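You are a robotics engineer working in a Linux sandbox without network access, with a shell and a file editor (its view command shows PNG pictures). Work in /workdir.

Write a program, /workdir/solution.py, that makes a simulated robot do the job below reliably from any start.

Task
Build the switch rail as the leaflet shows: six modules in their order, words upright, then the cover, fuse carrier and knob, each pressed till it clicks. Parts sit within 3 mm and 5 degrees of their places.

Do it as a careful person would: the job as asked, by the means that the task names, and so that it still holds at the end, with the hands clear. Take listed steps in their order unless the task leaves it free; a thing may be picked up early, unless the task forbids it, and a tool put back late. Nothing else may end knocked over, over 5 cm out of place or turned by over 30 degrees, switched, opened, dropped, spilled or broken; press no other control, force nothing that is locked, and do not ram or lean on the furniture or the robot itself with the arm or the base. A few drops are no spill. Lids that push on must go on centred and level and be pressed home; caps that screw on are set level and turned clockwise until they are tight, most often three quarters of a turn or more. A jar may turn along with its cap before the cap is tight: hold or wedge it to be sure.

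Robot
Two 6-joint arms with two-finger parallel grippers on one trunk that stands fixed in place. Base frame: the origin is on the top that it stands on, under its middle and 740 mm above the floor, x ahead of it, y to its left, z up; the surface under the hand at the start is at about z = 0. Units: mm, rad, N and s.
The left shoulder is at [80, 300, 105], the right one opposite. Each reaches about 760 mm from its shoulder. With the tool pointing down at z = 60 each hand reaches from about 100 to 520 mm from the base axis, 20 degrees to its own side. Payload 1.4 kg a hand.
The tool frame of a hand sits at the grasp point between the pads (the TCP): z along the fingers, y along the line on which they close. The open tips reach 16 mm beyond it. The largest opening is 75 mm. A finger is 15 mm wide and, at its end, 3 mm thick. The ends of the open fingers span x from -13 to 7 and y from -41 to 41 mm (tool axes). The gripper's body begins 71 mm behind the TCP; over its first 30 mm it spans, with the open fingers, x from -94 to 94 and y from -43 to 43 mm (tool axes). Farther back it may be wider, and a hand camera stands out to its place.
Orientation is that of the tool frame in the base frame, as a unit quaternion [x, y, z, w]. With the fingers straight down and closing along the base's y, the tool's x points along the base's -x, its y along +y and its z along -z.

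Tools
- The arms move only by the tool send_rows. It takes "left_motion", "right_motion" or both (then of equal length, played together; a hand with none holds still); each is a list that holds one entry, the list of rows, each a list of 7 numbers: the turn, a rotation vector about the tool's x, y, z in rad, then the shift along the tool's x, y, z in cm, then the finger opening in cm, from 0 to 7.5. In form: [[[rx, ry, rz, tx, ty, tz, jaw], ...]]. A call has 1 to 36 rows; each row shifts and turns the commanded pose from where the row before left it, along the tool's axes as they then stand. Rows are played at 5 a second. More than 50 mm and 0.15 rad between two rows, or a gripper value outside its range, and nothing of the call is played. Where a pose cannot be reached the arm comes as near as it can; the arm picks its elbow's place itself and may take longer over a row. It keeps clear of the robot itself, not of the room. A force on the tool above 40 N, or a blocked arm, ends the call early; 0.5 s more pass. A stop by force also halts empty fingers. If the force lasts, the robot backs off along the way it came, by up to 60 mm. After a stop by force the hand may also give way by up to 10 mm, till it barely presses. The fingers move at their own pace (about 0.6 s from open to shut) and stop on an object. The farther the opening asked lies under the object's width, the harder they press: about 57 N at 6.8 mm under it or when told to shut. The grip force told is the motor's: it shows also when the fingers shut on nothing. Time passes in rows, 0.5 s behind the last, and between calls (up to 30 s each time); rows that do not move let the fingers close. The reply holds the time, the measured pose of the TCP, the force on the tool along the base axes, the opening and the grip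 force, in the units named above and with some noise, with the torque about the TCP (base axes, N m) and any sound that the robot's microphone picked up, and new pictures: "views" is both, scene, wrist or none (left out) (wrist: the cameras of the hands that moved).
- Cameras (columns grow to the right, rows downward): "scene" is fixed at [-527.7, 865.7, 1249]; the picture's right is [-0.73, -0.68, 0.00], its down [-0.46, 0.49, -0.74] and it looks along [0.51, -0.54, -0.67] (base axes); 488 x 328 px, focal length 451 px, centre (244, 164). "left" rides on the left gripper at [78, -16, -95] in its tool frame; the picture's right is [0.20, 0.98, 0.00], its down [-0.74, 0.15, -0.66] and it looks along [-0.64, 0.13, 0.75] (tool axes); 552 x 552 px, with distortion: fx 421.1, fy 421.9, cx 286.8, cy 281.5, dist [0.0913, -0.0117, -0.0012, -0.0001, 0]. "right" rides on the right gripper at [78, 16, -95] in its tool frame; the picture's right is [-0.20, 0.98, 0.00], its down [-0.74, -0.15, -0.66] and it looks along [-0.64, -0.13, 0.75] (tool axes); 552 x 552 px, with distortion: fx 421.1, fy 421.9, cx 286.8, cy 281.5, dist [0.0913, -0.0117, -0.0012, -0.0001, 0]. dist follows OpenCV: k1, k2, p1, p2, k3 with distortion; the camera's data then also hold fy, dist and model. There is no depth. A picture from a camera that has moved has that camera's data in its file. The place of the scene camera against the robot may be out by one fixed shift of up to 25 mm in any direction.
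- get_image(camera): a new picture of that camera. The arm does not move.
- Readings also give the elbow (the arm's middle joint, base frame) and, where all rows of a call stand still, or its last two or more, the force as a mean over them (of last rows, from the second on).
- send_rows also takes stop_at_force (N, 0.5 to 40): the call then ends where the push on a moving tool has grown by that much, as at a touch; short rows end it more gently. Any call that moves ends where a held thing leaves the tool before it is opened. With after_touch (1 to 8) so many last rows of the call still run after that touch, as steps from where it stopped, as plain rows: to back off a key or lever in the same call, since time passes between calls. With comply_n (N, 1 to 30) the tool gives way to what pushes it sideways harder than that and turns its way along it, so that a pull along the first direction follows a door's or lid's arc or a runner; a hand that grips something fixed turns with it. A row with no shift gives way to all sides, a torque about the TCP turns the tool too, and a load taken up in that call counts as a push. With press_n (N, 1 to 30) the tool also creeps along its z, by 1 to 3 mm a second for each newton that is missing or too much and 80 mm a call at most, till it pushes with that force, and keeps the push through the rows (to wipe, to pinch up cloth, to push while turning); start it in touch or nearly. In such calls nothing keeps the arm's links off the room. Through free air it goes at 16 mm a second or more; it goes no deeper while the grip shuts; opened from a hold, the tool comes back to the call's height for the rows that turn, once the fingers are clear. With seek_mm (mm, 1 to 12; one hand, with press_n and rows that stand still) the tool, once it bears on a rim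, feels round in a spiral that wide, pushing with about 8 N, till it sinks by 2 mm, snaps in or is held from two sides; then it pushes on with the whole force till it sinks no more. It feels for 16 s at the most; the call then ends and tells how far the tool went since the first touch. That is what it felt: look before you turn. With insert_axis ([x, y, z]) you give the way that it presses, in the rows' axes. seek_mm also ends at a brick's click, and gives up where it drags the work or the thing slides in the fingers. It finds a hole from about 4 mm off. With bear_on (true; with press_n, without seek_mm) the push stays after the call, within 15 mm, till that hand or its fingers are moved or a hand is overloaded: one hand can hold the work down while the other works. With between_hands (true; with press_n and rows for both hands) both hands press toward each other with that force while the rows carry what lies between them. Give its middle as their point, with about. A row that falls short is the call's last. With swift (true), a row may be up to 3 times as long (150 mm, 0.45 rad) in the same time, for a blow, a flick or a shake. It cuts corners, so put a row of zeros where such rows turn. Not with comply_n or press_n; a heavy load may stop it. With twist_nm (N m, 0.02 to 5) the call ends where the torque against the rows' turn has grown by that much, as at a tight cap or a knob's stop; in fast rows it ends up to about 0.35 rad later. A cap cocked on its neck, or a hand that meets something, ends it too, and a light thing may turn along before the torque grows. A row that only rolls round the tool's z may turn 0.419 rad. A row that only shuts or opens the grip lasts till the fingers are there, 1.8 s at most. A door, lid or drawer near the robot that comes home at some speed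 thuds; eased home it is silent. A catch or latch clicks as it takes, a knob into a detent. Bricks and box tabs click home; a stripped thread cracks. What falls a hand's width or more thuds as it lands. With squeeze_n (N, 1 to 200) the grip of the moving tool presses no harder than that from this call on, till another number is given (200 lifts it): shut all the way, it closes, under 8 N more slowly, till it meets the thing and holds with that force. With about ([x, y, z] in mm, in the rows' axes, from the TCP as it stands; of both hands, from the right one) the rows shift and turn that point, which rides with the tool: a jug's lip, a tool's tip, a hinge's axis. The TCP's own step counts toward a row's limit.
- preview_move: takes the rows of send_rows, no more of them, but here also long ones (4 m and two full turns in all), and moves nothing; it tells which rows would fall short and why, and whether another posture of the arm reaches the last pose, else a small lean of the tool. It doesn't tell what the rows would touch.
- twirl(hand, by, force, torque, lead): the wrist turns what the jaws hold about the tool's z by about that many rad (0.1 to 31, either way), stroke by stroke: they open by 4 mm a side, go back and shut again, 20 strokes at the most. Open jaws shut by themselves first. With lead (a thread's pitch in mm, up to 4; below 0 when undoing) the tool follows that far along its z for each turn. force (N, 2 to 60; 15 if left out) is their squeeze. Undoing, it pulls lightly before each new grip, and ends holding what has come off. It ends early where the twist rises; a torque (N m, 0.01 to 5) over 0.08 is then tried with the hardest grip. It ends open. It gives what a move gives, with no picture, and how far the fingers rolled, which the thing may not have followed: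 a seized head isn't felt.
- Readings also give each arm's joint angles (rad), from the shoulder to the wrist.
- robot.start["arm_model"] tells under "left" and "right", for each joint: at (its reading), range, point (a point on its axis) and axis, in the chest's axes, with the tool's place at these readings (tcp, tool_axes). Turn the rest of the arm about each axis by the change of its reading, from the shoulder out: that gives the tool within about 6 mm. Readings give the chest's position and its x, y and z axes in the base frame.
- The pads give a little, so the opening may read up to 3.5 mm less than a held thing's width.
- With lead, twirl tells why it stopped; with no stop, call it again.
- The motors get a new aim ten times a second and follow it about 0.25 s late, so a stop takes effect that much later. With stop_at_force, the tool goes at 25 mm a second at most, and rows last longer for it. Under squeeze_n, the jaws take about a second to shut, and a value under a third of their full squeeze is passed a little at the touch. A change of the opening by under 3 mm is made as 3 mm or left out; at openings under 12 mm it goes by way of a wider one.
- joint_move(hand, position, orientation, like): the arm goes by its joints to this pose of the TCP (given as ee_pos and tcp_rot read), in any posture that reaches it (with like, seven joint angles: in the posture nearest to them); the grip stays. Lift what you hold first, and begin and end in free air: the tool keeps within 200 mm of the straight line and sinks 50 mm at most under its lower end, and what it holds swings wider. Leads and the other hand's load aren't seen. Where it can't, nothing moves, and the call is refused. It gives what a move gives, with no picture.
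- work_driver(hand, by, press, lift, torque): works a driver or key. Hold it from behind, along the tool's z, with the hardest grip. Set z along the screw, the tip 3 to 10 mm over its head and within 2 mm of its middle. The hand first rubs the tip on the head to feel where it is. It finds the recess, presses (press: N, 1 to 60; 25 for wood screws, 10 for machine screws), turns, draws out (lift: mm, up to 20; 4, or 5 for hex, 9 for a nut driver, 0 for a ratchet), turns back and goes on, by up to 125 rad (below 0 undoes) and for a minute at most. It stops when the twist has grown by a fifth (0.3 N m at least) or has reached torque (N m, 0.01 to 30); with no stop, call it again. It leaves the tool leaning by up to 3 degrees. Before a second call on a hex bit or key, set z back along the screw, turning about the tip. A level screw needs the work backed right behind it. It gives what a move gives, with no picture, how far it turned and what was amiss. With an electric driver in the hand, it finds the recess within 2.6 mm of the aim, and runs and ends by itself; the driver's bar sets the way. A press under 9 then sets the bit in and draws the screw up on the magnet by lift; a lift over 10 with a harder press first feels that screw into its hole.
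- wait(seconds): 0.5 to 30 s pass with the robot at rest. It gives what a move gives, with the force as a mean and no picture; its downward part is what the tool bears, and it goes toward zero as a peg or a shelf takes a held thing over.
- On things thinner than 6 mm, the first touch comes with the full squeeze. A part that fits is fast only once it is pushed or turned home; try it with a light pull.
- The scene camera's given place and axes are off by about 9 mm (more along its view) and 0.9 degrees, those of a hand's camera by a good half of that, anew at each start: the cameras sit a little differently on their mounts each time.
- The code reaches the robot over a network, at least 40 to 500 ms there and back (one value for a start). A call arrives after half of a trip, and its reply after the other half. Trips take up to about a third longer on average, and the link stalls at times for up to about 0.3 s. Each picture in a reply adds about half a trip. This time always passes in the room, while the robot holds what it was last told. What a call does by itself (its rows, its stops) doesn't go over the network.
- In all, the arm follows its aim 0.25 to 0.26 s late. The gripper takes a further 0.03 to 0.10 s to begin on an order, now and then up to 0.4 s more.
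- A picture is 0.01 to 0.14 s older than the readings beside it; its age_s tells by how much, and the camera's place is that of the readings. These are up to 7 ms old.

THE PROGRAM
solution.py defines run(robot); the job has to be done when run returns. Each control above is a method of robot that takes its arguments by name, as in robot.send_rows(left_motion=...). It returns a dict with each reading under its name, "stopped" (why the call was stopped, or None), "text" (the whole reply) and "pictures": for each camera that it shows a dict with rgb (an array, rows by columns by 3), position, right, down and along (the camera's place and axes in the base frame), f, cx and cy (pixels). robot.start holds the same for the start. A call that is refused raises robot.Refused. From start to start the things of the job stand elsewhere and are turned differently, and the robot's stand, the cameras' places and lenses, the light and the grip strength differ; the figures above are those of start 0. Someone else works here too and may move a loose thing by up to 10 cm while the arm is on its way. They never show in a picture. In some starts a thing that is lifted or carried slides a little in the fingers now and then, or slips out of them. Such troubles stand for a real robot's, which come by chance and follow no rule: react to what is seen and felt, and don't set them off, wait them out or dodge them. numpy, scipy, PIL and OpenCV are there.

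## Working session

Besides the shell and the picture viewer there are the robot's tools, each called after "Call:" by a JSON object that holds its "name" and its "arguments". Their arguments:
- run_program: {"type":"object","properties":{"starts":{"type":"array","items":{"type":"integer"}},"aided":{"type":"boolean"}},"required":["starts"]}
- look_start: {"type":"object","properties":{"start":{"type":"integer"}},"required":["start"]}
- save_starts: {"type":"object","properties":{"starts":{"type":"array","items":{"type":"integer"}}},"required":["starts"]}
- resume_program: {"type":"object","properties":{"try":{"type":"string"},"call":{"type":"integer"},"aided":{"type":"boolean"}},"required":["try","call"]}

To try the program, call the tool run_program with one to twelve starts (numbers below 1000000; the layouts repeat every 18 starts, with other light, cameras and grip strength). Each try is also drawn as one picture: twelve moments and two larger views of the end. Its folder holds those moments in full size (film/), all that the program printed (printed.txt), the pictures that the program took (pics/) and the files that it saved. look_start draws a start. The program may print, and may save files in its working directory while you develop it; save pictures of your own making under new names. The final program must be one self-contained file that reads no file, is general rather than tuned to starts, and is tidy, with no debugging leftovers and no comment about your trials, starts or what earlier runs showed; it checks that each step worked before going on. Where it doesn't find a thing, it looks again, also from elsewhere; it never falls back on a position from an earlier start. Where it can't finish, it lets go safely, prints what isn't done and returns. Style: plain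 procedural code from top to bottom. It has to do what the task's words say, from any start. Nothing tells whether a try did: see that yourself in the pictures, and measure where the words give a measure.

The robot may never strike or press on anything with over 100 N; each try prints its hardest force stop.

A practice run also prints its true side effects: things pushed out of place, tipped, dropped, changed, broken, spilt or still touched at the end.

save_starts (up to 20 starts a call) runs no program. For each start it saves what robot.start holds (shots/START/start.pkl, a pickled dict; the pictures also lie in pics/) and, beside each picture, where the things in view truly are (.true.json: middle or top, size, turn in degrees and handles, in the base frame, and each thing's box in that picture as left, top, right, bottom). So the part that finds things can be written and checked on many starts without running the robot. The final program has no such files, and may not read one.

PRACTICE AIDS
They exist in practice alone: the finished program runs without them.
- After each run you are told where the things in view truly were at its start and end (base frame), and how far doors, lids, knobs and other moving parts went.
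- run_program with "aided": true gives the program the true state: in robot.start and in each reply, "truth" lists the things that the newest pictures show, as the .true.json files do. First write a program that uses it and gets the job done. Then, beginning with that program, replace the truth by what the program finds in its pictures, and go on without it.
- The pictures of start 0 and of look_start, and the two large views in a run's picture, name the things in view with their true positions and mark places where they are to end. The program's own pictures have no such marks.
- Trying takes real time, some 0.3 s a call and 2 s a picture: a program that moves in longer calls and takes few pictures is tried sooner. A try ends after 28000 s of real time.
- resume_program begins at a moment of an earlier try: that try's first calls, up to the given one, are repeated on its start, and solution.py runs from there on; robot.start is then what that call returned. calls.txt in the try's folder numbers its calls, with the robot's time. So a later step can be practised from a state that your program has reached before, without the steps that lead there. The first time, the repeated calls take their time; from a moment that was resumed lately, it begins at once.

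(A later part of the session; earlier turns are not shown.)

```bash
cd /workdir; cat dev/src/5_plan.py dev/src/6_handling.py dev/src/7_fitting.py dev/src/9_run.py
```

```text
# ---------------------------------------------------------------- planning regrasps

FLIP = frame(spin(2, np.pi))
YAWS = np.arange(24) * 15 * DEG


def grasps_round(axis, point, width, depth, angles, cost=0.0, final=False):
    """Grasps that close along one of the part's axes at a point, the tips going depth mm past it."""
    level = [spin(2, 90 * DEG), np.eye(3), spin(1, 90 * DEG) @ spin(2, 90 * DEG)][axis] @ DOWN
    return [dict(pose=frame(spin(axis, angle * DEG) @ level @ spin(2, roll), point) @ shift(z=depth - TIP),
                 width=width, cost=cost, final=final) for angle in angles for roll in (0, np.pi)]


def grasps_of(name):
    """The ways to hold a part; with the final ones it can be pressed into its seat."""
    around, leans = np.arange(-180, 180, 7.5), np.arange(-30, 31, 15)
    if name in MODULES:
        height = corners_of(SHAPES[name])[:, 2].max()
        return (grasps_round(1, (0, 0, 25), 31.5, 0, [0], final=True)
                + grasps_round(1, (0, 0, 23), 46, 6, around)
                + grasps_round(0, (0, 0, 23), 28, 6, around, 0.5)
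                + grasps_round(1, (0, 0, 23), 46, -2, [*leans - 82, *leans + 82], 1.5)
                + grasps_round(2, (0, 0, height / 2), height, 4, [*leans, *leans + 180], 1.5))
    if name == CARRIER:
        return (grasps_round(1, (0, 0, 11), 27, 0, [0], final=True)
                + grasps_round(1, (0, 0, 13), 27, 3, around, 0.3)
                + grasps_round(0, (0, 0, 13), 16, 3, around, 0.5)
                + [grasp for y in (-8, 8) for grasp in grasps_round(0, (0, y, 12.5), 16, 0, leans, 1.5)])
    if name == KNOB:
        level = grasps_round(1, (0, 0, 7), 28, 0, [0], final=True) + grasps_round(1, (0, 0, 9), 28, 3, [-30, -15, 15, 30])
        return ([dict(grasp, pose=frame(spin(2, yaw)) @ grasp["pose"]) for grasp in level for yaw in YAWS[:12]]
                + grasps_round(1, (0, 0, 9), 28, 4, around, 0.3))
    return [grasp for x in (0, -31, 31) for grasp in
            grasps_round(1, (x, 0, 2), 58, 0, [0], abs(x) / 30, final=True)
            + grasps_round(1, (x, 0, 3.5), 58, 0, leans / 1.5, 0.3 + abs(x) / 30)
            + grasps_round(0, (x, 0, 3.5), 5, 0, leans / 1.5, 1 + abs(x) / 30)]


GRASPS = {name: grasps_of(name) for name in PARTS}


def hover_over(G):
    return shift(z=8) @ G @ shift(z=-27)


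def grasp_costs(job, name, poses, blocks, spare=None):
    """How awkward each grasp is, by (pose of the part, hand and grasp); inf where it can't be done.

    The fingertips count only where spare tells how much wider than the part they open.
    """
    grasps, tables = GRASPS[name], []
    held = np.array([grasp["pose"] for grasp in grasps])
    ends = apply(held, [(x, y, TIP) for x in (-6, 6) for y in (-20, 20)])
    lowest = (ends @ poses[:, 2, :3].T + poses[:, 2, 3]).min(1).T
    level = abs(poses[:, 2, :3] @ held[:, :3, 1].T) < 0.2
    i, j = np.nonzero((poses[:, 2, :3] @ held[:, :3, 2].T < -0.6) & level & (lowest > 1.4))
    G, widths = poses[i] @ held[j], np.array([grasp["width"] for grasp in grasps])[j]
    for hand, arm in job["arms"].items():
        around = blocks + arm_blocks(job, OTHER[hand], PARKED)
        q, margin = reach(arm, G)
        margin = np.minimum(margin, reach(arm, hover_over(G))[1])
        gap = np.full(len(G), -np.inf)
        for width in np.unique(widths):
            balls, rows = hand_balls(width + (spare or 0)), (widths == width) & (margin > 0.01)
            balls = balls if spare else balls[balls[:, 3] > 5]
            gap[rows] = np.minimum(clearance(G[rows], balls, around), own_gap(arm, q[rows], G[rows]))
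        cost = 4 * np.exp(-np.maximum(gap, -9) / 4) + 4 * np.exp(-np.maximum(margin, 0) / 0.07) + G[:, 2, 2] + 1
        table = np.full((len(poses), len(grasps)), np.inf)
        table[i, j] = np.where(gap > -4, cost, np.inf)
        tables.append(table + [grasp["cost"] for grasp in grasps])
    return np.hstack(tables)


def staging_poses(job, name, blocks):
    """Poses at free spots of the mat, by (spot and rest, yaw), and how cramped each is."""
    grid = np.array([(x, y, 10.0) for x in range(110, 450, 15) for y in range(-450, 451, 15)])
    stretch = np.min([np.hypot(*(grid - arm["points"][0])[:, :2].T) for arm in job["arms"].values()], axis=0)
    room, spots = np.minimum(gaps(grid, blocks), 110) - abs(stretch - 290) / 4, []
    while len(spots) < 26 and room.max() > 20:
        spots.append(grid[room.argmax()] * [1, 1, 0])
        room[np.linalg.norm(grid - grid[room.argmax()], axis=1) < 55] = 0
    rests = RESTS[name][{COVER: [0], KNOB: [0, 2]}.get(name, [0, 1])]
    poses = np.array([frame(spin(2, YAWS), spot) @ rest for spot in spots for rest in rests])
    outline = edge_samples([box(*np.ptp(corners_of(SHAPES[name]), axis=0)[:2], 0, 8, MAT)], 40)[0]
    gap = gaps(apply(poses, outline), blocks).min(-1)
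    return poses, np.where(gap > 18, 3 * np.exp(-gap / 20), np.inf)


def seats_of(name):
    """The poses in the rail's frame at which the part is right."""
    return SEATS[name] @ frame(spin(2, [0] if name in ROCKERS else YAWS if name == KNOB else [0, np.pi]))


def plan(job, name):
    """The next step of the best way to seat the part: hand, grasp, and where to put it (None: its seat)."""
    pose, blocks = job["loose"][name], fixed_blocks(job) + part_blocks(job, name)
    seats = job["rail"] @ seats_of(name)
    at_seat = grasp_costs(job, name, seats, blocks)
    finish = np.where([grasp["final"] for grasp in GRASPS[name]] * 2, at_seat.min(0), np.inf)
    wide, narrow = (grasp_costs(job, name, pose[None], blocks, spare)[0] for spare in (14, 7))
    first = np.minimum(wide, narrow + 1) + job["failures"][name]
    choice, target = (first + finish).argmin(), None
    if first[choice] + finish[choice] > 3:
        poses, cramp = staging_poses(job, name, blocks)
        table = grasp_costs(job, name, poses.reshape(-1, 4, 4), blocks) + cramp.reshape(-1, 1)
        regrasp = lambda to_go: np.minimum(to_go, 3 + (table + (table + to_go[:, None]).min(0)).min(1))
        to_go = regrasp(regrasp(regrasp((table + finish).min(1))))
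        if name in ROCKERS and name not in job["read"]:
            upright = (poses[..., 2, 2] > 0.9).ravel()
            either = (to_go + np.roll(to_go.reshape(cramp.shape), 12, axis=1).ravel()) / 2
            to_go = np.where(upright, either, regrasp(regrasp(np.where(upright, either, np.inf))))
        poses = poses.reshape(-1, 4, 4)
        way = sum(np.linalg.norm(poses[:, :3, 3] - end[:3, 3], axis=1) for end in (pose, seats[0]))
        total = 3 + first + table + (to_go + way / 500)[:, None]
        if total.min() < first[choice] + finish[choice]:
            spot, choice = np.unravel_index(total.argmin(), total.shape)
            target = poses[spot]
        job["dbg"] = total.min()  #DBG
    if target is None and np.isinf(first[choice] + finish[choice]):
        raise Setback("no way to take the %s where it lies" % name)
    grasp = GRASPS[name][choice % len(GRASPS[name])]
    job["dbg1"] = first[choice]  #DBG
    opening = grasp["width"] + (14 if wide[choice] <= narrow[choice] + 1 else 7)
    return HANDS[choice // len(GRASPS[name])], dict(grasp, opening=opening, number=choice), target
# ---------------------------------------------------------------- picking and putting down

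NEAR_MAT = np.array([30, 30, 2.5, 0.012, 0.012, 1])
IN_HAND = np.array([3, 0.5, 3, 0.02, 0.06, 0.03])


def lowest(name, pose):
    return apply(pose, corners_of(SHAPES[name]))[:, 2].min()


def read_word(job, view, name, pose):
    """Tells which end of the rocker bears the word: 1 if the pose has it right, -1 if reversed, 0 if unclear."""
    M = inv(camera_of(job, view)) @ pose
    eye = inv(M)[:3, 3] - [0, 0, 39]
    xs, ys = np.meshgrid(np.arange(-7.5, 7.6, 0.25), np.arange(-11, 11.1, 0.25))
    pixels = project(view["K"], apply(M, np.dstack([xs, ys, np.full(xs.shape, 39)])))
    if eye[2] / size(eye) ** 2 < 0.5 / 230 or sample(view["free"].astype(np.float32), pixels).min() < 0.9:
        return 0
    face = sample(view["tones"], pixels)[..., 0]
    ink = abs(face - cv2.GaussianBlur(face, (0, 0), 5))
    below, above = (ink[(abs(xs) > 3) & (abs(xs) < 6.5) & (abs(ys - y) < 3)].mean() for y in (-6, 6))
    print("    word", name, "%.2f %.2f" % (below, above), "slant %.2f" % (eye[2] / size(eye)))  #DBG
    return int(below > 1.8 * above) - int(above > 1.8 * below)


def track(job, view, name, span=15):
    """The part's pose as this picture shows it, if it is still near where it was last seen."""
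    old = job["loose"][name]
    turned = np.array([nudge(old, np.r_[0, 0, 0, 0, 0, angle * DEG], apply(old, MIDDLES[name])) for angle in (-5, 0, 5)])
    matches = match(view, camera_of(job, view), SHAPES[name], turned, unexplained(job, view, name), span, 1.5)
    fits = [refine(job, view, name, pose, NEAR_MAT) for pose in [old] + [pose for _, pose in matches[:1]]]
    pose, sure, shown = max(fits, key=lambda fit: fit[1])
    trace(job, view, name, pose, "track", sure=sure, shown=shown, moved=offset(old, pose, MIDDLES[name]))  #DBG
    if sure < 0.3 or shown < 0.3:
        raise Lost("the %s is not where it was" % name)
    job["loose"][name] = shift(z=lowest(name, old) - lowest(name, pose)) @ pose
    way = read_word(job, view, name, pose) if name in ROCKERS else 0
    if way:
        job["read"].add(name)
    if way < 0:
        job["loose"][name] = job["loose"][name] @ FLIP
        raise Setback("the %s is the other way round" % name)
    return pose


def see_load(job, view, slack=IN_HAND):
    """Finds how the part lies in the fingers."""
    arm = job["arms"][view["hand"]]
    name, old = arm["load"]["name"], arm["load"]["pose"]
    sight = (view, arm["mount"], SHAPES[name], view["free"], ())
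    pose, edges = fit_edges([sight], old, MIDDLES[name], slack, (12, 8, 5, 3, 2), 4 if name == COVER else 1.2)
    shown, paints = paint_agreement(view, arm["mount"], SHAPES[name], pose, view["free"])
    trace(job, view, name, camera_of(job, view) @ inv(arm["mount"]) @ pose, "load", edges=edges, paints=paints, moved=offset(old, pose, MIDDLES[name]), w=view["opening"])  #DBG
    if edges * paints < 0.3 or abs(view["opening"] - arm["load"]["width"]) > 3:
        raise Lost("the %s does not lie in the fingers as it should" % name)
    return pose


def settle(job, hand, goal, tolerance=1.0):
    """Glides to the goal and makes up for the joints' friction."""
    for _ in range(4):
        if not glide(job, hand, goal, stop_at_force=15):
            raise Setback("the %s hand met something" % hand)
        miss = offset(tool_now(job, hand), goal)
        if size(miss[:3]) < tolerance and size(miss[3:]) < 0.015:
            return


def pick(job, hand, name, grasp):
    """Steers the open fingers round the part by sight, shuts them and lifts it a little."""
    arm = job["arms"][hand]
    park(job, OTHER[hand])
    arm["jaw"] = grasp["opening"]
    travel(job, hand, hover_over(job["loose"][name] @ grasp["pose"]))
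    for _ in range(3):
        goal = track(job, look(job, hand), name) @ grasp["pose"]
        miss = offset(tool_now(job, hand), hover_over(goal))
        if size(miss[:3]) < 3.5 and size(miss[3:]) < 0.04:
            break
        glide(job, hand, hover_over(goal))
    settle(job, hand, goal, 1.5)
    pose = track(job, look(job, hand), name, 5)
    if size(offset(tool_now(job, hand), pose @ grasp["pose"])[:3]) > 1.3:
        settle(job, hand, pose @ grasp["pose"], 1.2)
    if grasp["final"] and name in MODULES:
        arm["jaw"] = grasp["width"] + 7
        send(job, hand, still(job, hand, 5), press_n=3)
    held = inv(tool_now(job, hand)) @ pose
    width = set_jaw(job, hand, 0)
    print("    closed", width, job["reply"][hand + "_grip_force"], offset(inv(grasp["pose"]), held) * [1, 1, 1, 57, 57, 57])  #DBG
    if not -4 < width - grasp["width"] < 2:
        raise Setback("the fingers did not close properly on the %s" % name)
    arm["load"] = dict(name=name, pose=inv(grasp["pose"]), width=width, grasp=grasp)
    arm["load"]["pose"][[0, 2], 3] = held[[0, 2], 3]
    del job["loose"][name]
    glide(job, hand, hover_over(tool_now(job, hand)))
    arm["load"]["pose"] = see_load(job, look(job, hand))


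def put_down(job, hand, target):
    """Sets the held part on the mat at the target pose, lets go and looks at it."""
    arm = job["arms"][hand]
    load = arm["load"]
    travel(job, hand, hover_over(target @ inv(load["pose"])))
    load["pose"] = see_load(job, look(job, hand))
    goal = target @ inv(load["pose"])
    glide(job, hand, shift(z=7) @ goal)
    glide(job, hand, shift(z=-6) @ goal, stop_at_force=4)
    pose = tool_now(job, hand) @ load["pose"]
    print("    put", offset(target, pose) * [1, 1, 1, 57, 57, 57], job["reply"][hand + "_wrist_force"])  #DBG
    set_jaw(job, hand, load["grasp"]["width"] + 14)
    job["loose"][load["name"]] = frame(p=np.r_[(pose - target)[:2, 3], 0]) @ target
    arm["load"] = None
    glide(job, hand, hover_over(tool_now(job, hand)))
    track(job, look(job, hand), load["name"])
# ---------------------------------------------------------------- pressing parts home

DEPTHS = {**{name: 22 for name in MODULES}, COVER: 9, CARRIER: 9, KNOB: 12}


def see_seat(job, view, name, part, rail):
    """The rail's pose as a close picture shows it round the part, which is at the pose `part`."""
    camera = camera_of(job, view)
    free = view["free"] & ~silhouette(view, SHAPES[name], inv(camera) @ part, 7)
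    mouth = SEATS[name][:3, 3] + [0, 0, DEPTHS[name]]
    pose, agreement = fit_edges([(view, camera, rail_pieces(job), free, ())], rail, mouth,
                                np.r_[4, 4, 4, [0.02] * 3], (16, 12, 8, 5, 3, 2), 2)
    trace(job, view, "rail", pose, "rail", ag=agreement, moved=offset(job["rail"], pose, mouth), part=offset(SEATS[name], inv(pose) @ part))  #DBG
    if agreement < 0.5:
        raise Setback("the seat of the %s does not show clearly" % name)
    return pose


def feel_in(job, hand, name, seat):
    """Lowers the part lightly, aiming anew after each miss, until it sinks into the seat (a pose as seen)."""
    held, depth = job["arms"][hand]["load"]["pose"], DEPTHS[name]
    places = np.dstack(np.meshgrid(*[np.arange(-3, 3.1, 0.25)] * 2))
    belief = np.exp(-np.linalg.norm(places, axis=2) / 0.6)
    where = lambda: (inv(seat) @ tool_now(job, hand) @ held)[:3, 3]
    for _ in range(8):
        aim = places.reshape(-1, 2)[cv2.GaussianBlur(belief, (0, 0), 2).argmax()]
        for height in (4.5, 3, 1.5):
            glide(job, hand, seat @ shift(*aim, depth + height) @ inv(held))
        send(job, hand, still(job, hand, 6), press_n=5)
        print("    probe", aim, where(), job["reply"].get(hand + "_mean force"))  #DBG
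        if where()[2] < depth - 3:
            return True
        belief *= 1 - 0.85 * np.exp(-np.square(places - where()[:2]).sum(2) / 0.8)
    glide(job, hand, seat @ shift(z=depth + 4) @ inv(held))
    return False


def insert(job, hand, name):
    """Steers the held part into its seat by sight and presses it till it clicks."""
    arm, rail, depth = job["arms"][hand], job["rail"], DEPTHS[name]
    load, seats = arm["load"], seats_of(name)
    seat = seats[reach(arm, shift(z=35) @ rail @ seats @ inv(load["pose"]))[1].argmax()]
    above = lambda height: rail @ shift(z=height) @ seat @ inv(load["pose"])
    travel(job, hand, above(35))
    clicks = job["clicks"]
    for _ in range(3):
        for height in (18 if name == COVER else depth + 5, None):
            view = look(job, hand)
            see_load(job, view, IN_HAND / 5)
            rail = see_seat(job, view, name, tool_now(job, hand) @ load["pose"], rail)
            if height:
                glide(job, hand, above(height))
        if feel_in(job, hand, name, rail @ seat):
            break
    else:
        raise Setback("the %s does not go into its seat" % name)
    for force in (20, 30):
        send(job, hand, still(job, hand, 12), press_n=force)
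        print("    pressed", force, offset(seat, inv(rail) @ tool_now(job, hand) @ load["pose"]) * [1, 1, 1, 57, 57, 57], job["reply"][hand + "_wrist_force"], job["reply"].get(hand + "_mean force"))  #DBG
        if job["clicks"] > clicks:
            break
    set_jaw(job, hand, load["grasp"]["width"] + 12)
    arm["load"] = None
    glide(job, hand, shift(z=30) @ tool_now(job, hand))
    view = look(job, hand)
    rail = see_seat(job, view, name, rail @ seat, rail)
    pose, edges = fit_edges([(view, camera_of(job, view), SHAPES[name], view["free"], moved(rail_pieces(job), rail))], rail @ seat, MIDDLES[name], np.r_[0.5, 0.5, 4, [0.004] * 3], (12, 8, 5, 3, 2), 1.2)
    trace(job, view, name, pose, "seat", edges=edges, off=offset(seat, inv(rail) @ pose))  #DBG
    job["seated"].append(name)


def fit_part(job, name):
    for _ in range(8):
        try:
            hand, grasp, target = plan(job, name)
            print("PLAN", name, hand, grasp["width"], grasp["opening"], "tilt %.0f" % (np.arccos(-(job["loose"][name] @ grasp["pose"])[2, 2]) / DEG), job["loose"][name][:2, 3], "->", "seat" if target is None else (target[:2, 3], target[2, 2].round()), "c%.1f" % job["dbg1"])  #DBG
            pick(job, hand, name, grasp)
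            if target is None:
                insert(job, hand, name)
                return
            put_down(job, hand, target)
        except Setback as why:
            print("SETBACK", why)
            if "other way" not in str(why):
                raise
def new_job(robot):
    """Everything that is known about the cell, to begin with."""
    job = dict(robot=robot, reply=robot.start, arms={hand: read_arm(robot.start, hand) for hand in HANDS},
               rail=None, sightings=[], doubt=None, furniture=[], loose={}, seated=[], clicks=0,
               read=set(), failures={name: np.zeros(2 * len(GRASPS[name])) for name in PARTS},
               floor=70, dice=np.random.default_rng(0))
    balls = hand_balls(75)
    job["front"] = 25 + max((apply(tool_now(job, hand), balls[:, :3])[:, 0] + balls[:, 3]).max() for hand in HANDS)
    return job
```

```bash
cd /workdir; cat dev/dbg.py dev/tplan.py dev/ba2.py dev/crop.py solution.py; cat runs/013_start7/solution.py
```

```text
import pickle, numpy as np, time, os
np.set_printoptions(precision=2,suppress=True,linewidth=200)
import sol as S
KIND={'switch rail cover':S.COVER,'black fuse carrier':S.CARRIER,'dimmer knob':S.KNOB,**{n:n for n in S.MODULES}}
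def truths(lst): return {KIND[t['name']]:t for t in lst if t['name'] in KIND}
def record(robot):
    """wraps the robot so that all replies are kept"""
    log=[]
    class R:
        start=robot.start; Refused=robot.Refused
        def __getattr__(s,n):
            def f(**k):
                r=getattr(robot,n)(**k); log.append((n,k,r)); return r
            return f
    return R(),log
def report(job,T):
    for n in S.PARTS:
        if n not in job['loose']: print('   MISSING',n,T.get(n,{}).get('centre')); continue
        M=job['loose'][n]; c=S.apply(M,S.MIDDLES[n]); t=T.get(n)
        if t: print('   %-20s'%n,c,'err',c-t['centre'],'tilt %.0f/%d'%(np.degrees(np.arccos(np.clip(M[2,2],-1,1))),t['tilt']),'yaw %.1f'%((np.degrees(np.arctan2(M[1,1],M[0,1]))-90-t['yaw']+90)%180-90))
import cv2
N=[0]
def overlay(view,camera,pieces,pose,col=(255,0,255),im=None,sc=1):
    im=cv2.resize(view['rgb'],None,fx=sc,fy=sc,interpolation=cv2.INTER_CUBIC) if im is None else im
    P,D=S.edge_samples(pieces,1.5 if len(pieces)<9 else 3)
    try: idx,px,*_=S.visible_edges(view,pieces,S.inv(camera)@pose,P,D,view['free'],0)
    except Exception: return im
    for u in px: cv2.circle(im,tuple(np.round((u+.5)*sc-.5).astype(int)),0,col,-1)
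    return im
def fmt(v):
    if isinstance(v,np.ndarray) and v.shape==(6,): v=v*[1,1,1,57.3,57.3,57.3]
    if isinstance(v,np.ndarray): return '['+' '.join('%.1f'%x for x in v.ravel())+']'
    return '%.2f'%v if isinstance(v,(float,np.floating)) else str(v)
def trace(job,view,name,pose,tag,**k):
    N[0]+=1
    print('%3d t%.0f %s %s %s %s'%(N[0],job['reply']['t'],view['hand'][0],name[:6],tag,' '.join(a+'='+fmt(v) for a,v in k.items())))
    if os.environ.get('NOTRACE'): return
    os.makedirs('tr',exist_ok=True)
    im=view['rgb'].copy() if pose is None else overlay(view,S.camera_of(job,view),S.rail_pieces(job) if name=='rail' else S.SHAPES[name],pose)
    if os.environ.get('KEEP') and pose is not None: pickle.dump(dict(view={k:view[k] for k in ('hand','K','rgb','free','opening','q','inside')},camera=S.camera_of(job,view),name=name,pose=pose,seated=list(job['seated'])),open('tr/%03d.pkl'%N[0],'wb'))
    cv2.imwrite('tr/%03d_%s_%s.jpg'%(N[0],view['hand'],tag),im[...,::-1],[1,95])
S.trace=trace
def checkpoint(job,name):
    pickle.dump({k:v for k,v in job.items() if k!='robot'},open(name+'.pkl','wb')); print('checkpoint',name,'t',job['reply']['t'])
def restore(robot,path):
    job=pickle.load(open('/workdir/runs/'+path+'.pkl','rb'))
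    if isinstance(job,tuple):
        job=job[2]
        for a in job['arms'].values(): a['mount']=S.shift(z=-1.5)@a['mount']; a['errors'][8]+=1.5
    job['robot']=robot
    if 'left_ee_pos' in robot.start: job['reply']=robot.start
    job.setdefault('read',set()); job['failures']={n:np.zeros(2*len(S.GRASPS[n])) for n in S.PARTS}
    return job
from dbg import *
import json,sys
def truepose(t,sgn=-1):
    R=S.spin(2,np.radians(t['yaw']))@S.spin(1,sgn*np.radians(t['tilt']))
    return S.frame(R,np.array(t['centre'])-R@[0,0,t['size'][2]/2])
def fake(s):
    st=pickle.load(open(f'/workdir/shots/{s}/start.pkl','rb'))
    class R: start=st
    job=S.new_job(R); job['floor']=0
    T={t['name']:t for c in ('scene','left','right') for t in json.load(open(f'/workdir/shots/{s}/pics/000_{c}.true.json'))['things']}
    for n,t in T.items():
        if n in KIND:
            M=truepose(t); M[2,3]-=S.apply(M,S.corners_of(S.SHAPES[KIND[n]]))[:,2].min(); job['loose'][KIND[n]]=M
    c=np.array(T['rail housing carton']['centre'])
    job['rail']=S.frame(S.spin(2,-np.pi/2),(c[0]-215,c[1]-500,0))
    for n in ('rail housing carton','rail module carton'):
        t=T[n]; job['furniture'].append(('carton',S.frame(S.spin(2,np.radians(t['yaw'])),(*t['centre'][:2],0))))
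    t=T['switch rail leaflet']; job['furniture'].append(('leaflet',S.frame(S.spin(2,np.radians(t['yaw'])),(*t['centre'][:2],0))@S.shift(0,-96.5,0)))
    return job
if __name__=='__main__':
  for s in map(int,sys.argv[1:]):
    job=fake(s); t0=time.time(); print('start',s,'missing',[n for n in S.PARTS if n not in job['loose']])
    for n in S.PARTS:
        if n not in job['loose']: continue
        out=[]
        for k in range(6):
            M=job['loose'][n]
            if M[2,2]>.9 and n in S.ROCKERS: job['read'].add(n)
            try: h,g,tg=S.plan(job,n); c=job['dbg1']
            except S.Setback as e: out.append('FAIL '+str(e)+str(M[:2,3])); break
            G=M@g['pose']; tilt=lambda G:np.degrees(np.arccos(-G[2,2]))*np.sign(G[2,0])
            if tg is None: out.append('%s seat c%.1f'%(h[0],c)); break
            out.append('%s w%d/%d %+.0f>%+.0f (%d,%d) c%.1f T%.1f'%(h[0],g['width'],g['opening'],tilt(G),tilt(tg@g['pose']),*tg[:2,3],c,job['dbg'])); job['loose'][n]=tg
        print('  %-6s'%n[:6],' | '.join(out))
        del job['loose'][n]; job['seated'].append(n)
    print('  time',time.time()-t0)
from dbg import *
import glob,sys
from sol import box,pierced,drum,moved,frame,spin,DEG,BLACK,WHITE,GREY,METAL,MIRROR,SLATE,WOOD,ORANGE
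def tones(v):
    roots = 16 * np.sqrt(cv2.GaussianBlur(v['rgb'].astype(np.float32), (0, 0), 0.6) + 4)
    t = roots @ np.float32([[1 / 3, -0.75, 0.8], [1 / 3, 1.5, 0], [1 / 3, -0.75, -0.8]])
    t[..., 1:] = cv2.GaussianBlur(t[..., 1:], (0, 0), 0.6); v['tones']=t; return v
def load(pats,test):
    out=[]
    for p in pats:
        for f in sorted(glob.glob('/workdir/runs/'+p+'/tr/*.pkl')):
            tag=glob.glob(f[:-4]+'_*.jpg')[0].split('_')[-1][:-4]
            o=pickle.load(open(f,'rb')); o['tag']=tag; o['f']=f
            if test(o): tones(o['view']); out.append(o)
    return out
def adjust(obs,build,D,fixed,spacing=1.2,rounds=4,slack=np.r_[20,20,20,.03,.03,.05],prior=1.0):
    keys=[k for k in D if k not in fixed]; D0=dict(D)
    for it in range(rounds):
        H=np.eye(len(keys))/prior**2; g=np.array([D0[k]-D[k] for k in keys])/prior**2; ags=[]
        for o in obs:
            v,cam=o['view'],o['camera']; pcs=build(D,o); piv=S.middle_of(pcs); free=o.get('free',v['free'])
            o['pose'],ag=S.fit_edges([(v,cam,pcs,free,())],o['pose'],piv,slack,(5,3,2),spacing); ags.append(ag); o['ag']=ag
            if ag<.55: continue
            P,Dr=S.edge_samples(pcs,spacing); M=S.inv(cam)@o['pose']
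            idx,px,nr,b,a=S.visible_edges(v,pcs,M,P,Dr,free,5)
            away,clear=S.find_edges(v,px,nr,b,a,3)
            seen=S.apply(M,P[idx]); K=v['K']; pull=nr*[K[0,0],K[1,1]]/seen[:,2:]; pull=np.c_[pull,-(pull*seen[:,:2]).sum(1)/seen[:,2]]@M[:3,:3]
            Jp=np.c_[pull,np.cross(P[idx]-piv,pull)]; Jd=[]
            for k in keys:
                Q=S.edge_samples(build({**D,k:D[k]+1e-5},o),spacing)[0]
                Jd.append(((Q[idx]-P[idx])*pull).sum(1)/1e-5 if len(Q)==len(P) else np.zeros(len(idx)))
            Jd=np.array(Jd).T; w=clear/(1+(away/1.)**2)*.3
            A=Jp.T@(Jp*w[:,None])+np.diag([0,0,0,1e3,1e3,1e3]); B=Jp.T@(Jd*w[:,None]); Ai=np.linalg.inv(A+1e-6*np.eye(6))
            H+=Jd.T@(Jd*w[:,None])-B.T@Ai@B; g+=Jd.T@(w*away)-B.T@Ai@(Jp.T@(w*away))
        st=np.linalg.solve(H,g); sd=np.sqrt(np.diag(np.linalg.inv(H)))
        for k,x in zip(keys,st): D[k]+=x
        print('ag %.3f'%np.mean(ags),' '.join('%s=%.2f'%(k,D[k]) for k in keys))
    print('sd',' '.join('%s=%.2f'%(k,s) for k,s in zip(keys,sd)))
    return D
def module(D,o):
    n=o['name']; c=GREY if n==S.DIMMER else WHITE
    p=[box(D['bw'],D['bl'],D['z0'],D['ch'],BLACK,taper=D['tp']),box(D['bw'],D['bl'],D['ch'],D['f0'],BLACK),box(D['fw'],D['fl'],D['f0'],D['f1'],c)]
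    if n==S.FUSE: return p+pierced(D['zw'],D['zl'],D['pw'],D['pl'],[0],D['f1'],D['z1'],c)
    p+=[box(D['zw'],D['zl'],D['f1'],D['z1'],c)]
    return p+([drum(D['sd'],D['sd'],D['z1'],D['s1'],METAL,sides=8)] if n==S.DIMMER else [box(D['rw'],D['rl'],D['z1'],D['r1'],S.ROCKERS[n])])
MD=dict(bw=22.01,bl=40.01,z0=0,ch=2.51,tp=1.2,f0=22.01,fw=28.01,fl=45.9,f1=24,zw=23.01,zl=31.51,z1=33.01,pw=10.21,pl=24.71,rw=18.71,rl=25.31,r1=39.02,sd=6.01,s1=46.02)
if __name__=='__main__':
    obs=load(sys.argv[1:],lambda o:o['name'] in S.MODULES and (o['tag']=='track' or o['tag']=='load' and abs(o['pose'][0,3]-300)>30)); print(len(obs))
    adjust(obs,module,MD,['fl','f1'],rounds=5)
import sys,cv2,numpy as np,os
# crop.py cols scale half files.. : centre crop (around the fingertips) of flipped hand pictures -> dev/v/a.png
cols,sc,half=int(sys.argv[1]),float(sys.argv[2]),int(sys.argv[3]); ims=[]
for f in sys.argv[4:]:
    im=cv2.imread(f); im=im[max(0,245-half):245+half,max(0,287-half):287+half][::-1,::-1].copy()
    im=cv2.resize(im,None,fx=sc,fy=sc,interpolation=cv2.INTER_CUBIC if sc>1 else cv2.INTER_AREA)
    cv2.putText(im,os.path.basename(f)[:-4],(4,14),0,0.5,(0,255,255),1); ims.append(im)
while len(ims)%cols: ims.append(ims[0]*0)
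cv2.imwrite('/workdir/dev/v/a.png',np.vstack([np.hstack(ims[i:i+cols]) for i in range(0,len(ims),cols)]))
import sys,os; sys.path.insert(0,'/workdir/dev'); os.environ['KEEP']='1'
from dbg import *
def run(robot):
    job=restore(robot,'017_start7/white0')
    for n in S.PARTS[len(job['seated']):]:
        S.fit_part(job,n); checkpoint(job,'c'+str(S.PARTS.index(n)))
import sys; sys.path.insert(0,'/workdir/dev')
from dbg import *
from tplan import fake
def run(robot):
    job=restore(robot,'007_start7/survey'); f=fake(7); job['furniture']=f['furniture']
    job['loose']['red oven module']=f['loose']['red oven module']
    for n in S.PARTS:
        S.fit_part(job,n); checkpoint(job,n.split()[0]+str(S.PARTS.index(n)))
```

```bash
cd /workdir; ls runs/018_start7 runs/018_start7/tr | head -80; cat runs/018_start7/printed.txt | tail -70; cat dev/mont.py
```

```text
runs/018_start7:
c1.pkl
c2.pkl
calls.txt
film
film.png
pics
printed.txt
solution.py
tr

runs/018_start7/tr:
001.pkl
001_left_track.jpg
002.pkl
002_left_track.jpg
003.pkl
003_left_track.jpg
004.pkl
004_left_load.jpg
005.pkl
005_left_load.jpg
006.pkl
006_left_track.jpg
007.pkl
007_right_track.jpg
008.pkl
008_right_track.jpg
009.pkl
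009_right_track.jpg
010.pkl
010_right_load.jpg
011.pkl
011_right_load.jpg
012.pkl
012_right_track.jpg
013.pkl
013_right_track.jpg
014.pkl
014_right_track.jpg
015.pkl
015_right_track.jpg
016.pkl
016_right_load.jpg
017.pkl
017_right_load.jpg
018.pkl
018_right_rail.jpg
019.pkl
019_right_load.jpg
020.pkl
020_right_rail.jpg
021.pkl
021_right_rail.jpg
022.pkl
022_right_seat.jpg
023.pkl
023_left_track.jpg
024.pkl
024_left_track.jpg
025.pkl
025_left_track.jpg
026.pkl
026_left_load.jpg
027.pkl
027_left_load.jpg
028.pkl
028_left_track.jpg
029.pkl
029_left_track.jpg
030.pkl
030_left_track.jpg
031.pkl
031_left_track.jpg
032.pkl
032_left_load.jpg
033.pkl
033_left_load.jpg
034.pkl
034_left_rail.jpg
    closed 31.0 59.4 [ 0.66  1.15 -1.7  -0.16  0.13  0.08]
 32 t404 l blue f load edges=0.76 paints=0.94 moved=[-0.7 0.0 1.4 -0.6 0.5 -0.4] w=31.00
 33 t416 l blue f load edges=0.68 paints=0.94 moved=[0.3 -0.1 -0.3 -0.0 0.5 0.1] w=31.00
 34 t416 l rail rail ag=0.70 moved=[0.4 -2.6 -1.3 0.7 0.9 -0.0] part=[-4.0 0.8 36.4 0.9 -0.4 0.5]
 35 t418 l blue f load edges=0.67 paints=0.94 moved=[0.3 -0.1 -0.2 -0.0 0.5 0.1] w=31.00
 36 t418 l rail rail ag=0.68 moved=[-0.4 -2.8 -1.3 0.6 1.0 -0.2] part=[0.5 1.1 27.5 0.3 -0.0 0.2]
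    probe [0. 0.] [-0.07 -1.08 22.05] [1.45, -2.15, 4.71]
    probe [0.   0.25] [-1.04 -0.44 21.76] [0.97, -2.17, 5.51]
    probe [0.25 0.25] [ 0.12 -0.45 21.15] [-0.02, -0.13, 3.64]
    probe [0.  0.5] [-1.1  -0.16 21.46] [0.83, -1.95, 5.15]
    probe [0.25 0.5 ] [-0.22  0.86 21.45] [-0.06, -0.69, 4.25]
    probe [0.75 0.25] [-0.5  -1.35 21.66] [0.32, -0.97, 4.41]
    probe [0.75 0.25] [-0.94 -0.95 21.67] [1.11, -2.2, 4.82]
    probe [0.75 0.25] [-0.58 -0.59 21.66] [0.51, -1.38, 4.59]
 37 t469 l blue f load edges=0.62 paints=0.94 moved=[0.2 -0.1 -0.2 -0.1 0.4 0.1] w=31.00
 38 t469 l rail rail ag=0.68 moved=[0.5 -1.4 -1.2 0.7 0.9 0.0] part=[1.8 -0.3 24.1 -0.1 -0.1 -0.1]
 39 t471 l blue f load edges=0.68 paints=0.94 moved=[0.1 -0.1 -0.1 -0.1 -0.1 0.1] w=31.00
 40 t471 l rail rail ag=0.70 moved=[0.4 -2.0 -0.3 0.6 0.8 -0.0] part=[-0.1 0.2 24.8 0.0 0.2 -0.1]
    probe [0. 0.] [-0.18 -0.32 20.6 ] [0.59, -1.24, 3.75]
    probe [0.25 0.25] [-0.14  0.44 20.41] [0.71, -1.7, 3.29]
    probe [0.75 0.  ] [ 0.29 -0.5  20.52] [0.39, -0.98, 2.87]
    probe [0.75 0.5 ] [-0.37 -0.08 20.73] [0.98, -2.07, 4.44]
    probe [1.  0.5] [ 0.41 -0.4  20.51] [1.28, -2.21, 4.02]
    probe [0.75 1.  ] [ 0.38  0.98 20.53] [0.24, -1.33, 4.19]
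    probe [-1.25  0.5 ] [-3.11  0.02 13.86] [0.76, -0.71, 0.67]
    t518 snap  [-0.5, -2.3, 20.1]
    pressed 20 [-3.54  0.1  -3.66  0.53  0.22  0.16] [-0.5, -2.3, 20.1] [0.18, -1.71, 13.52]
 41 t521 l rail rail ag=0.67 moved=[1.0 -1.9 -1.2 0.6 0.6 0.1] part=[0.1 -0.7 0.9 -0.2 -0.0 -0.2]
 42 t521 l blue f seat edges=0.56 off=[-1.8 -0.1 -0.7 0.0 -0.2 -0.0]
checkpoint c2 t 521.0
PLAN green washer module right 46 60 tilt 0 [ 123.81 -132.29] -> (array([153.66, -76.34]), np.float64(0.0)) c0.0
 43 t540 r green  track sure=0.85 shown=1.00 moved=[-2.1 0.2 -0.1 0.0 -1.6 -1.1]
    word green washer module 12.76 3.52 slant 0.57
 44 t544 r green  track sure=0.84 shown=1.00 moved=[0.3 -0.1 0.2 0.1 0.0 -0.1]
    word green washer module 13.60 2.90 slant 0.62
    closed 45.0 59.1 [-0.55  0.3  -1.02  0.04 -0.32  0.12]
 45 t550 r green  load edges=0.91 paints=0.93 moved=[-0.1 -0.1 2.1 -0.0 -0.7 -0.7] w=45.00
 46 t555 r green  load edges=0.89 paints=0.79 moved=[-0.1 -0.0 0.1 0.0 0.5 -0.1] w=45.00
    t559 None stopped in row 3 (right hand): the force on the tool changed by as much as was asked; the commanded pose now l [-1.4, -1.7, 0.2]
    put [-0.73 -0.97 -1.01 -0.23  0.23 -0.08] [-1.4, -1.7, 0.2]
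 47 t562 r green  track sure=0.80 shown=1.00 moved=[-0.1 0.1 -0.7 -1.1 1.0 -0.3]
    word green washer module 9.61 2.48 slant 0.55
PLAN green washer module right 46 60 tilt 43 [152.88 -77.37] -> (array([140., -90.]), np.float64(1.0)) c0.9
 48 t572 r green  track sure=0.60 shown=1.00 moved=[-0.7 -0.3 2.3 -0.0 0.1 0.2]
    word green washer module 9.50 1.21 slant 0.97
 49 t575 r green  track sure=0.45 shown=1.00 moved=[1.2 0.8 1.1 0.6 0.0 0.1]
    word green washer module 10.52 0.83 slant 0.99
    closed 45.0 58.8 [-1.12 -0.11 -0.21  0.37  0.03  0.11]
 50 t582 r green  load edges=0.72 paints=0.45 moved=[-1.2 -0.1 1.0 -0.2 -0.2 -0.7] w=45.00
SETBACK no clear way for the right hand
Traceback (most recent call last):
  File "solution.py", line 6, in run
    S.fit_part(job,n); checkpoint(job,'c'+str(S.PARTS.index(n)))
    ~~~~~~~~~~^^^^^^^
  File "/workdir/dev/sol.py", line 1393, in fit_part
    put_down(job, hand, target)
    ~~~~~~~~^^^^^^^^^^^^^^^^^^^
  File "/workdir/dev/sol.py", line 1301, in put_down
    travel(job, hand, hover_over(target @ inv(load["pose"])))
    ~~~~~~^^^^^^^^^^^^^^^^^^^^^^^^^^^^^^^^^^^^^^^^^^^^^^^^^^^
  File "/workdir/dev/sol.py", line 498, in travel
    rows = rows_through(job, hand, route(job, hand, goal), 40)
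                                   ~~~~~^^^^^^^^^^^^^^^^^
  File "/workdir/dev/sol.py", line 492, in route
    raise Setback("no clear way for the %s hand" % hand)
sol.Setback: no clear way for the right hand
import sys,cv2,numpy as np,glob,os
# usage: mont.py out cols scale files...
out,cols,sc=sys.argv[1],int(sys.argv[2]),float(sys.argv[3])
ims=[]
for f in sys.argv[4:]:
    im=cv2.imread(f)
    if 'left' in f or 'right' in f: im=im[::-1,::-1].copy()
    im=cv2.resize(im,None,fx=sc,fy=sc,interpolation=cv2.INTER_CUBIC if sc>1 else cv2.INTER_AREA)
    cv2.putText(im,os.path.basename(f)[:-4],(4,16),0,0.55,(0,255,255),1)
    ims.append(im)
H=max(i.shape[0] for i in ims);W=max(i.shape[1] for i in ims)
ims=[cv2.copyMakeBorder(i,0,H-i.shape[0],0,W-i.shape[1],0) for i in ims]
while len(ims)%cols: ims.append(ims[0]*0)
cv2.imwrite(out,np.vstack([np.hstack(ims[i:i+cols]) for i in range(0,len(ims),cols)]))
```

View /workdir/start0/pics/000_scene.png

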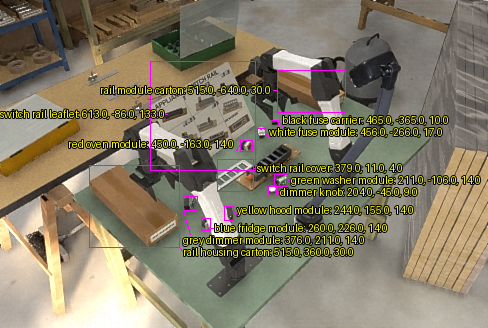

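```bash
cd /workdir; ls runs/018_start7/tr/*.jpg | sed -n 34,50p; python3 dev/mont.py dev/v/a.png 2 1.4 runs/018_start7/tr/034_left_rail.jpg runs/018_start7/tr/036_left_rail.jpg runs/018_start7/tr/041_left_rail.jpg runs/018_start7/tr/020_right_rail.jpg
```

```text
runs/018_start7/tr/034_left_rail.jpg
runs/018_start7/tr/035_left_load.jpg
runs/018_start7/tr/036_left_rail.jpg
runs/018_start7/tr/037_left_load.jpg
runs/018_start7/tr/038_left_rail.jpg
runs/018_start7/tr/039_left_load.jpg
runs/018_start7/tr/040_left_rail.jpg
runs/018_start7/tr/041_left_rail.jpg
runs/018_start7/tr/042_left_seat.jpg
runs/018_start7/tr/043_right_track.jpg
runs/018_start7/tr/044_right_track.jpg
runs/018_start7/tr/045_right_load.jpg
runs/018_start7/tr/046_right_load.jpg
runs/018_start7/tr/047_right_track.jpg
runs/018_start7/tr/048_right_track.jpg
runs/018_start7/tr/049_right_track.jpg
runs/018_start7/tr/050_right_load.jpg
```

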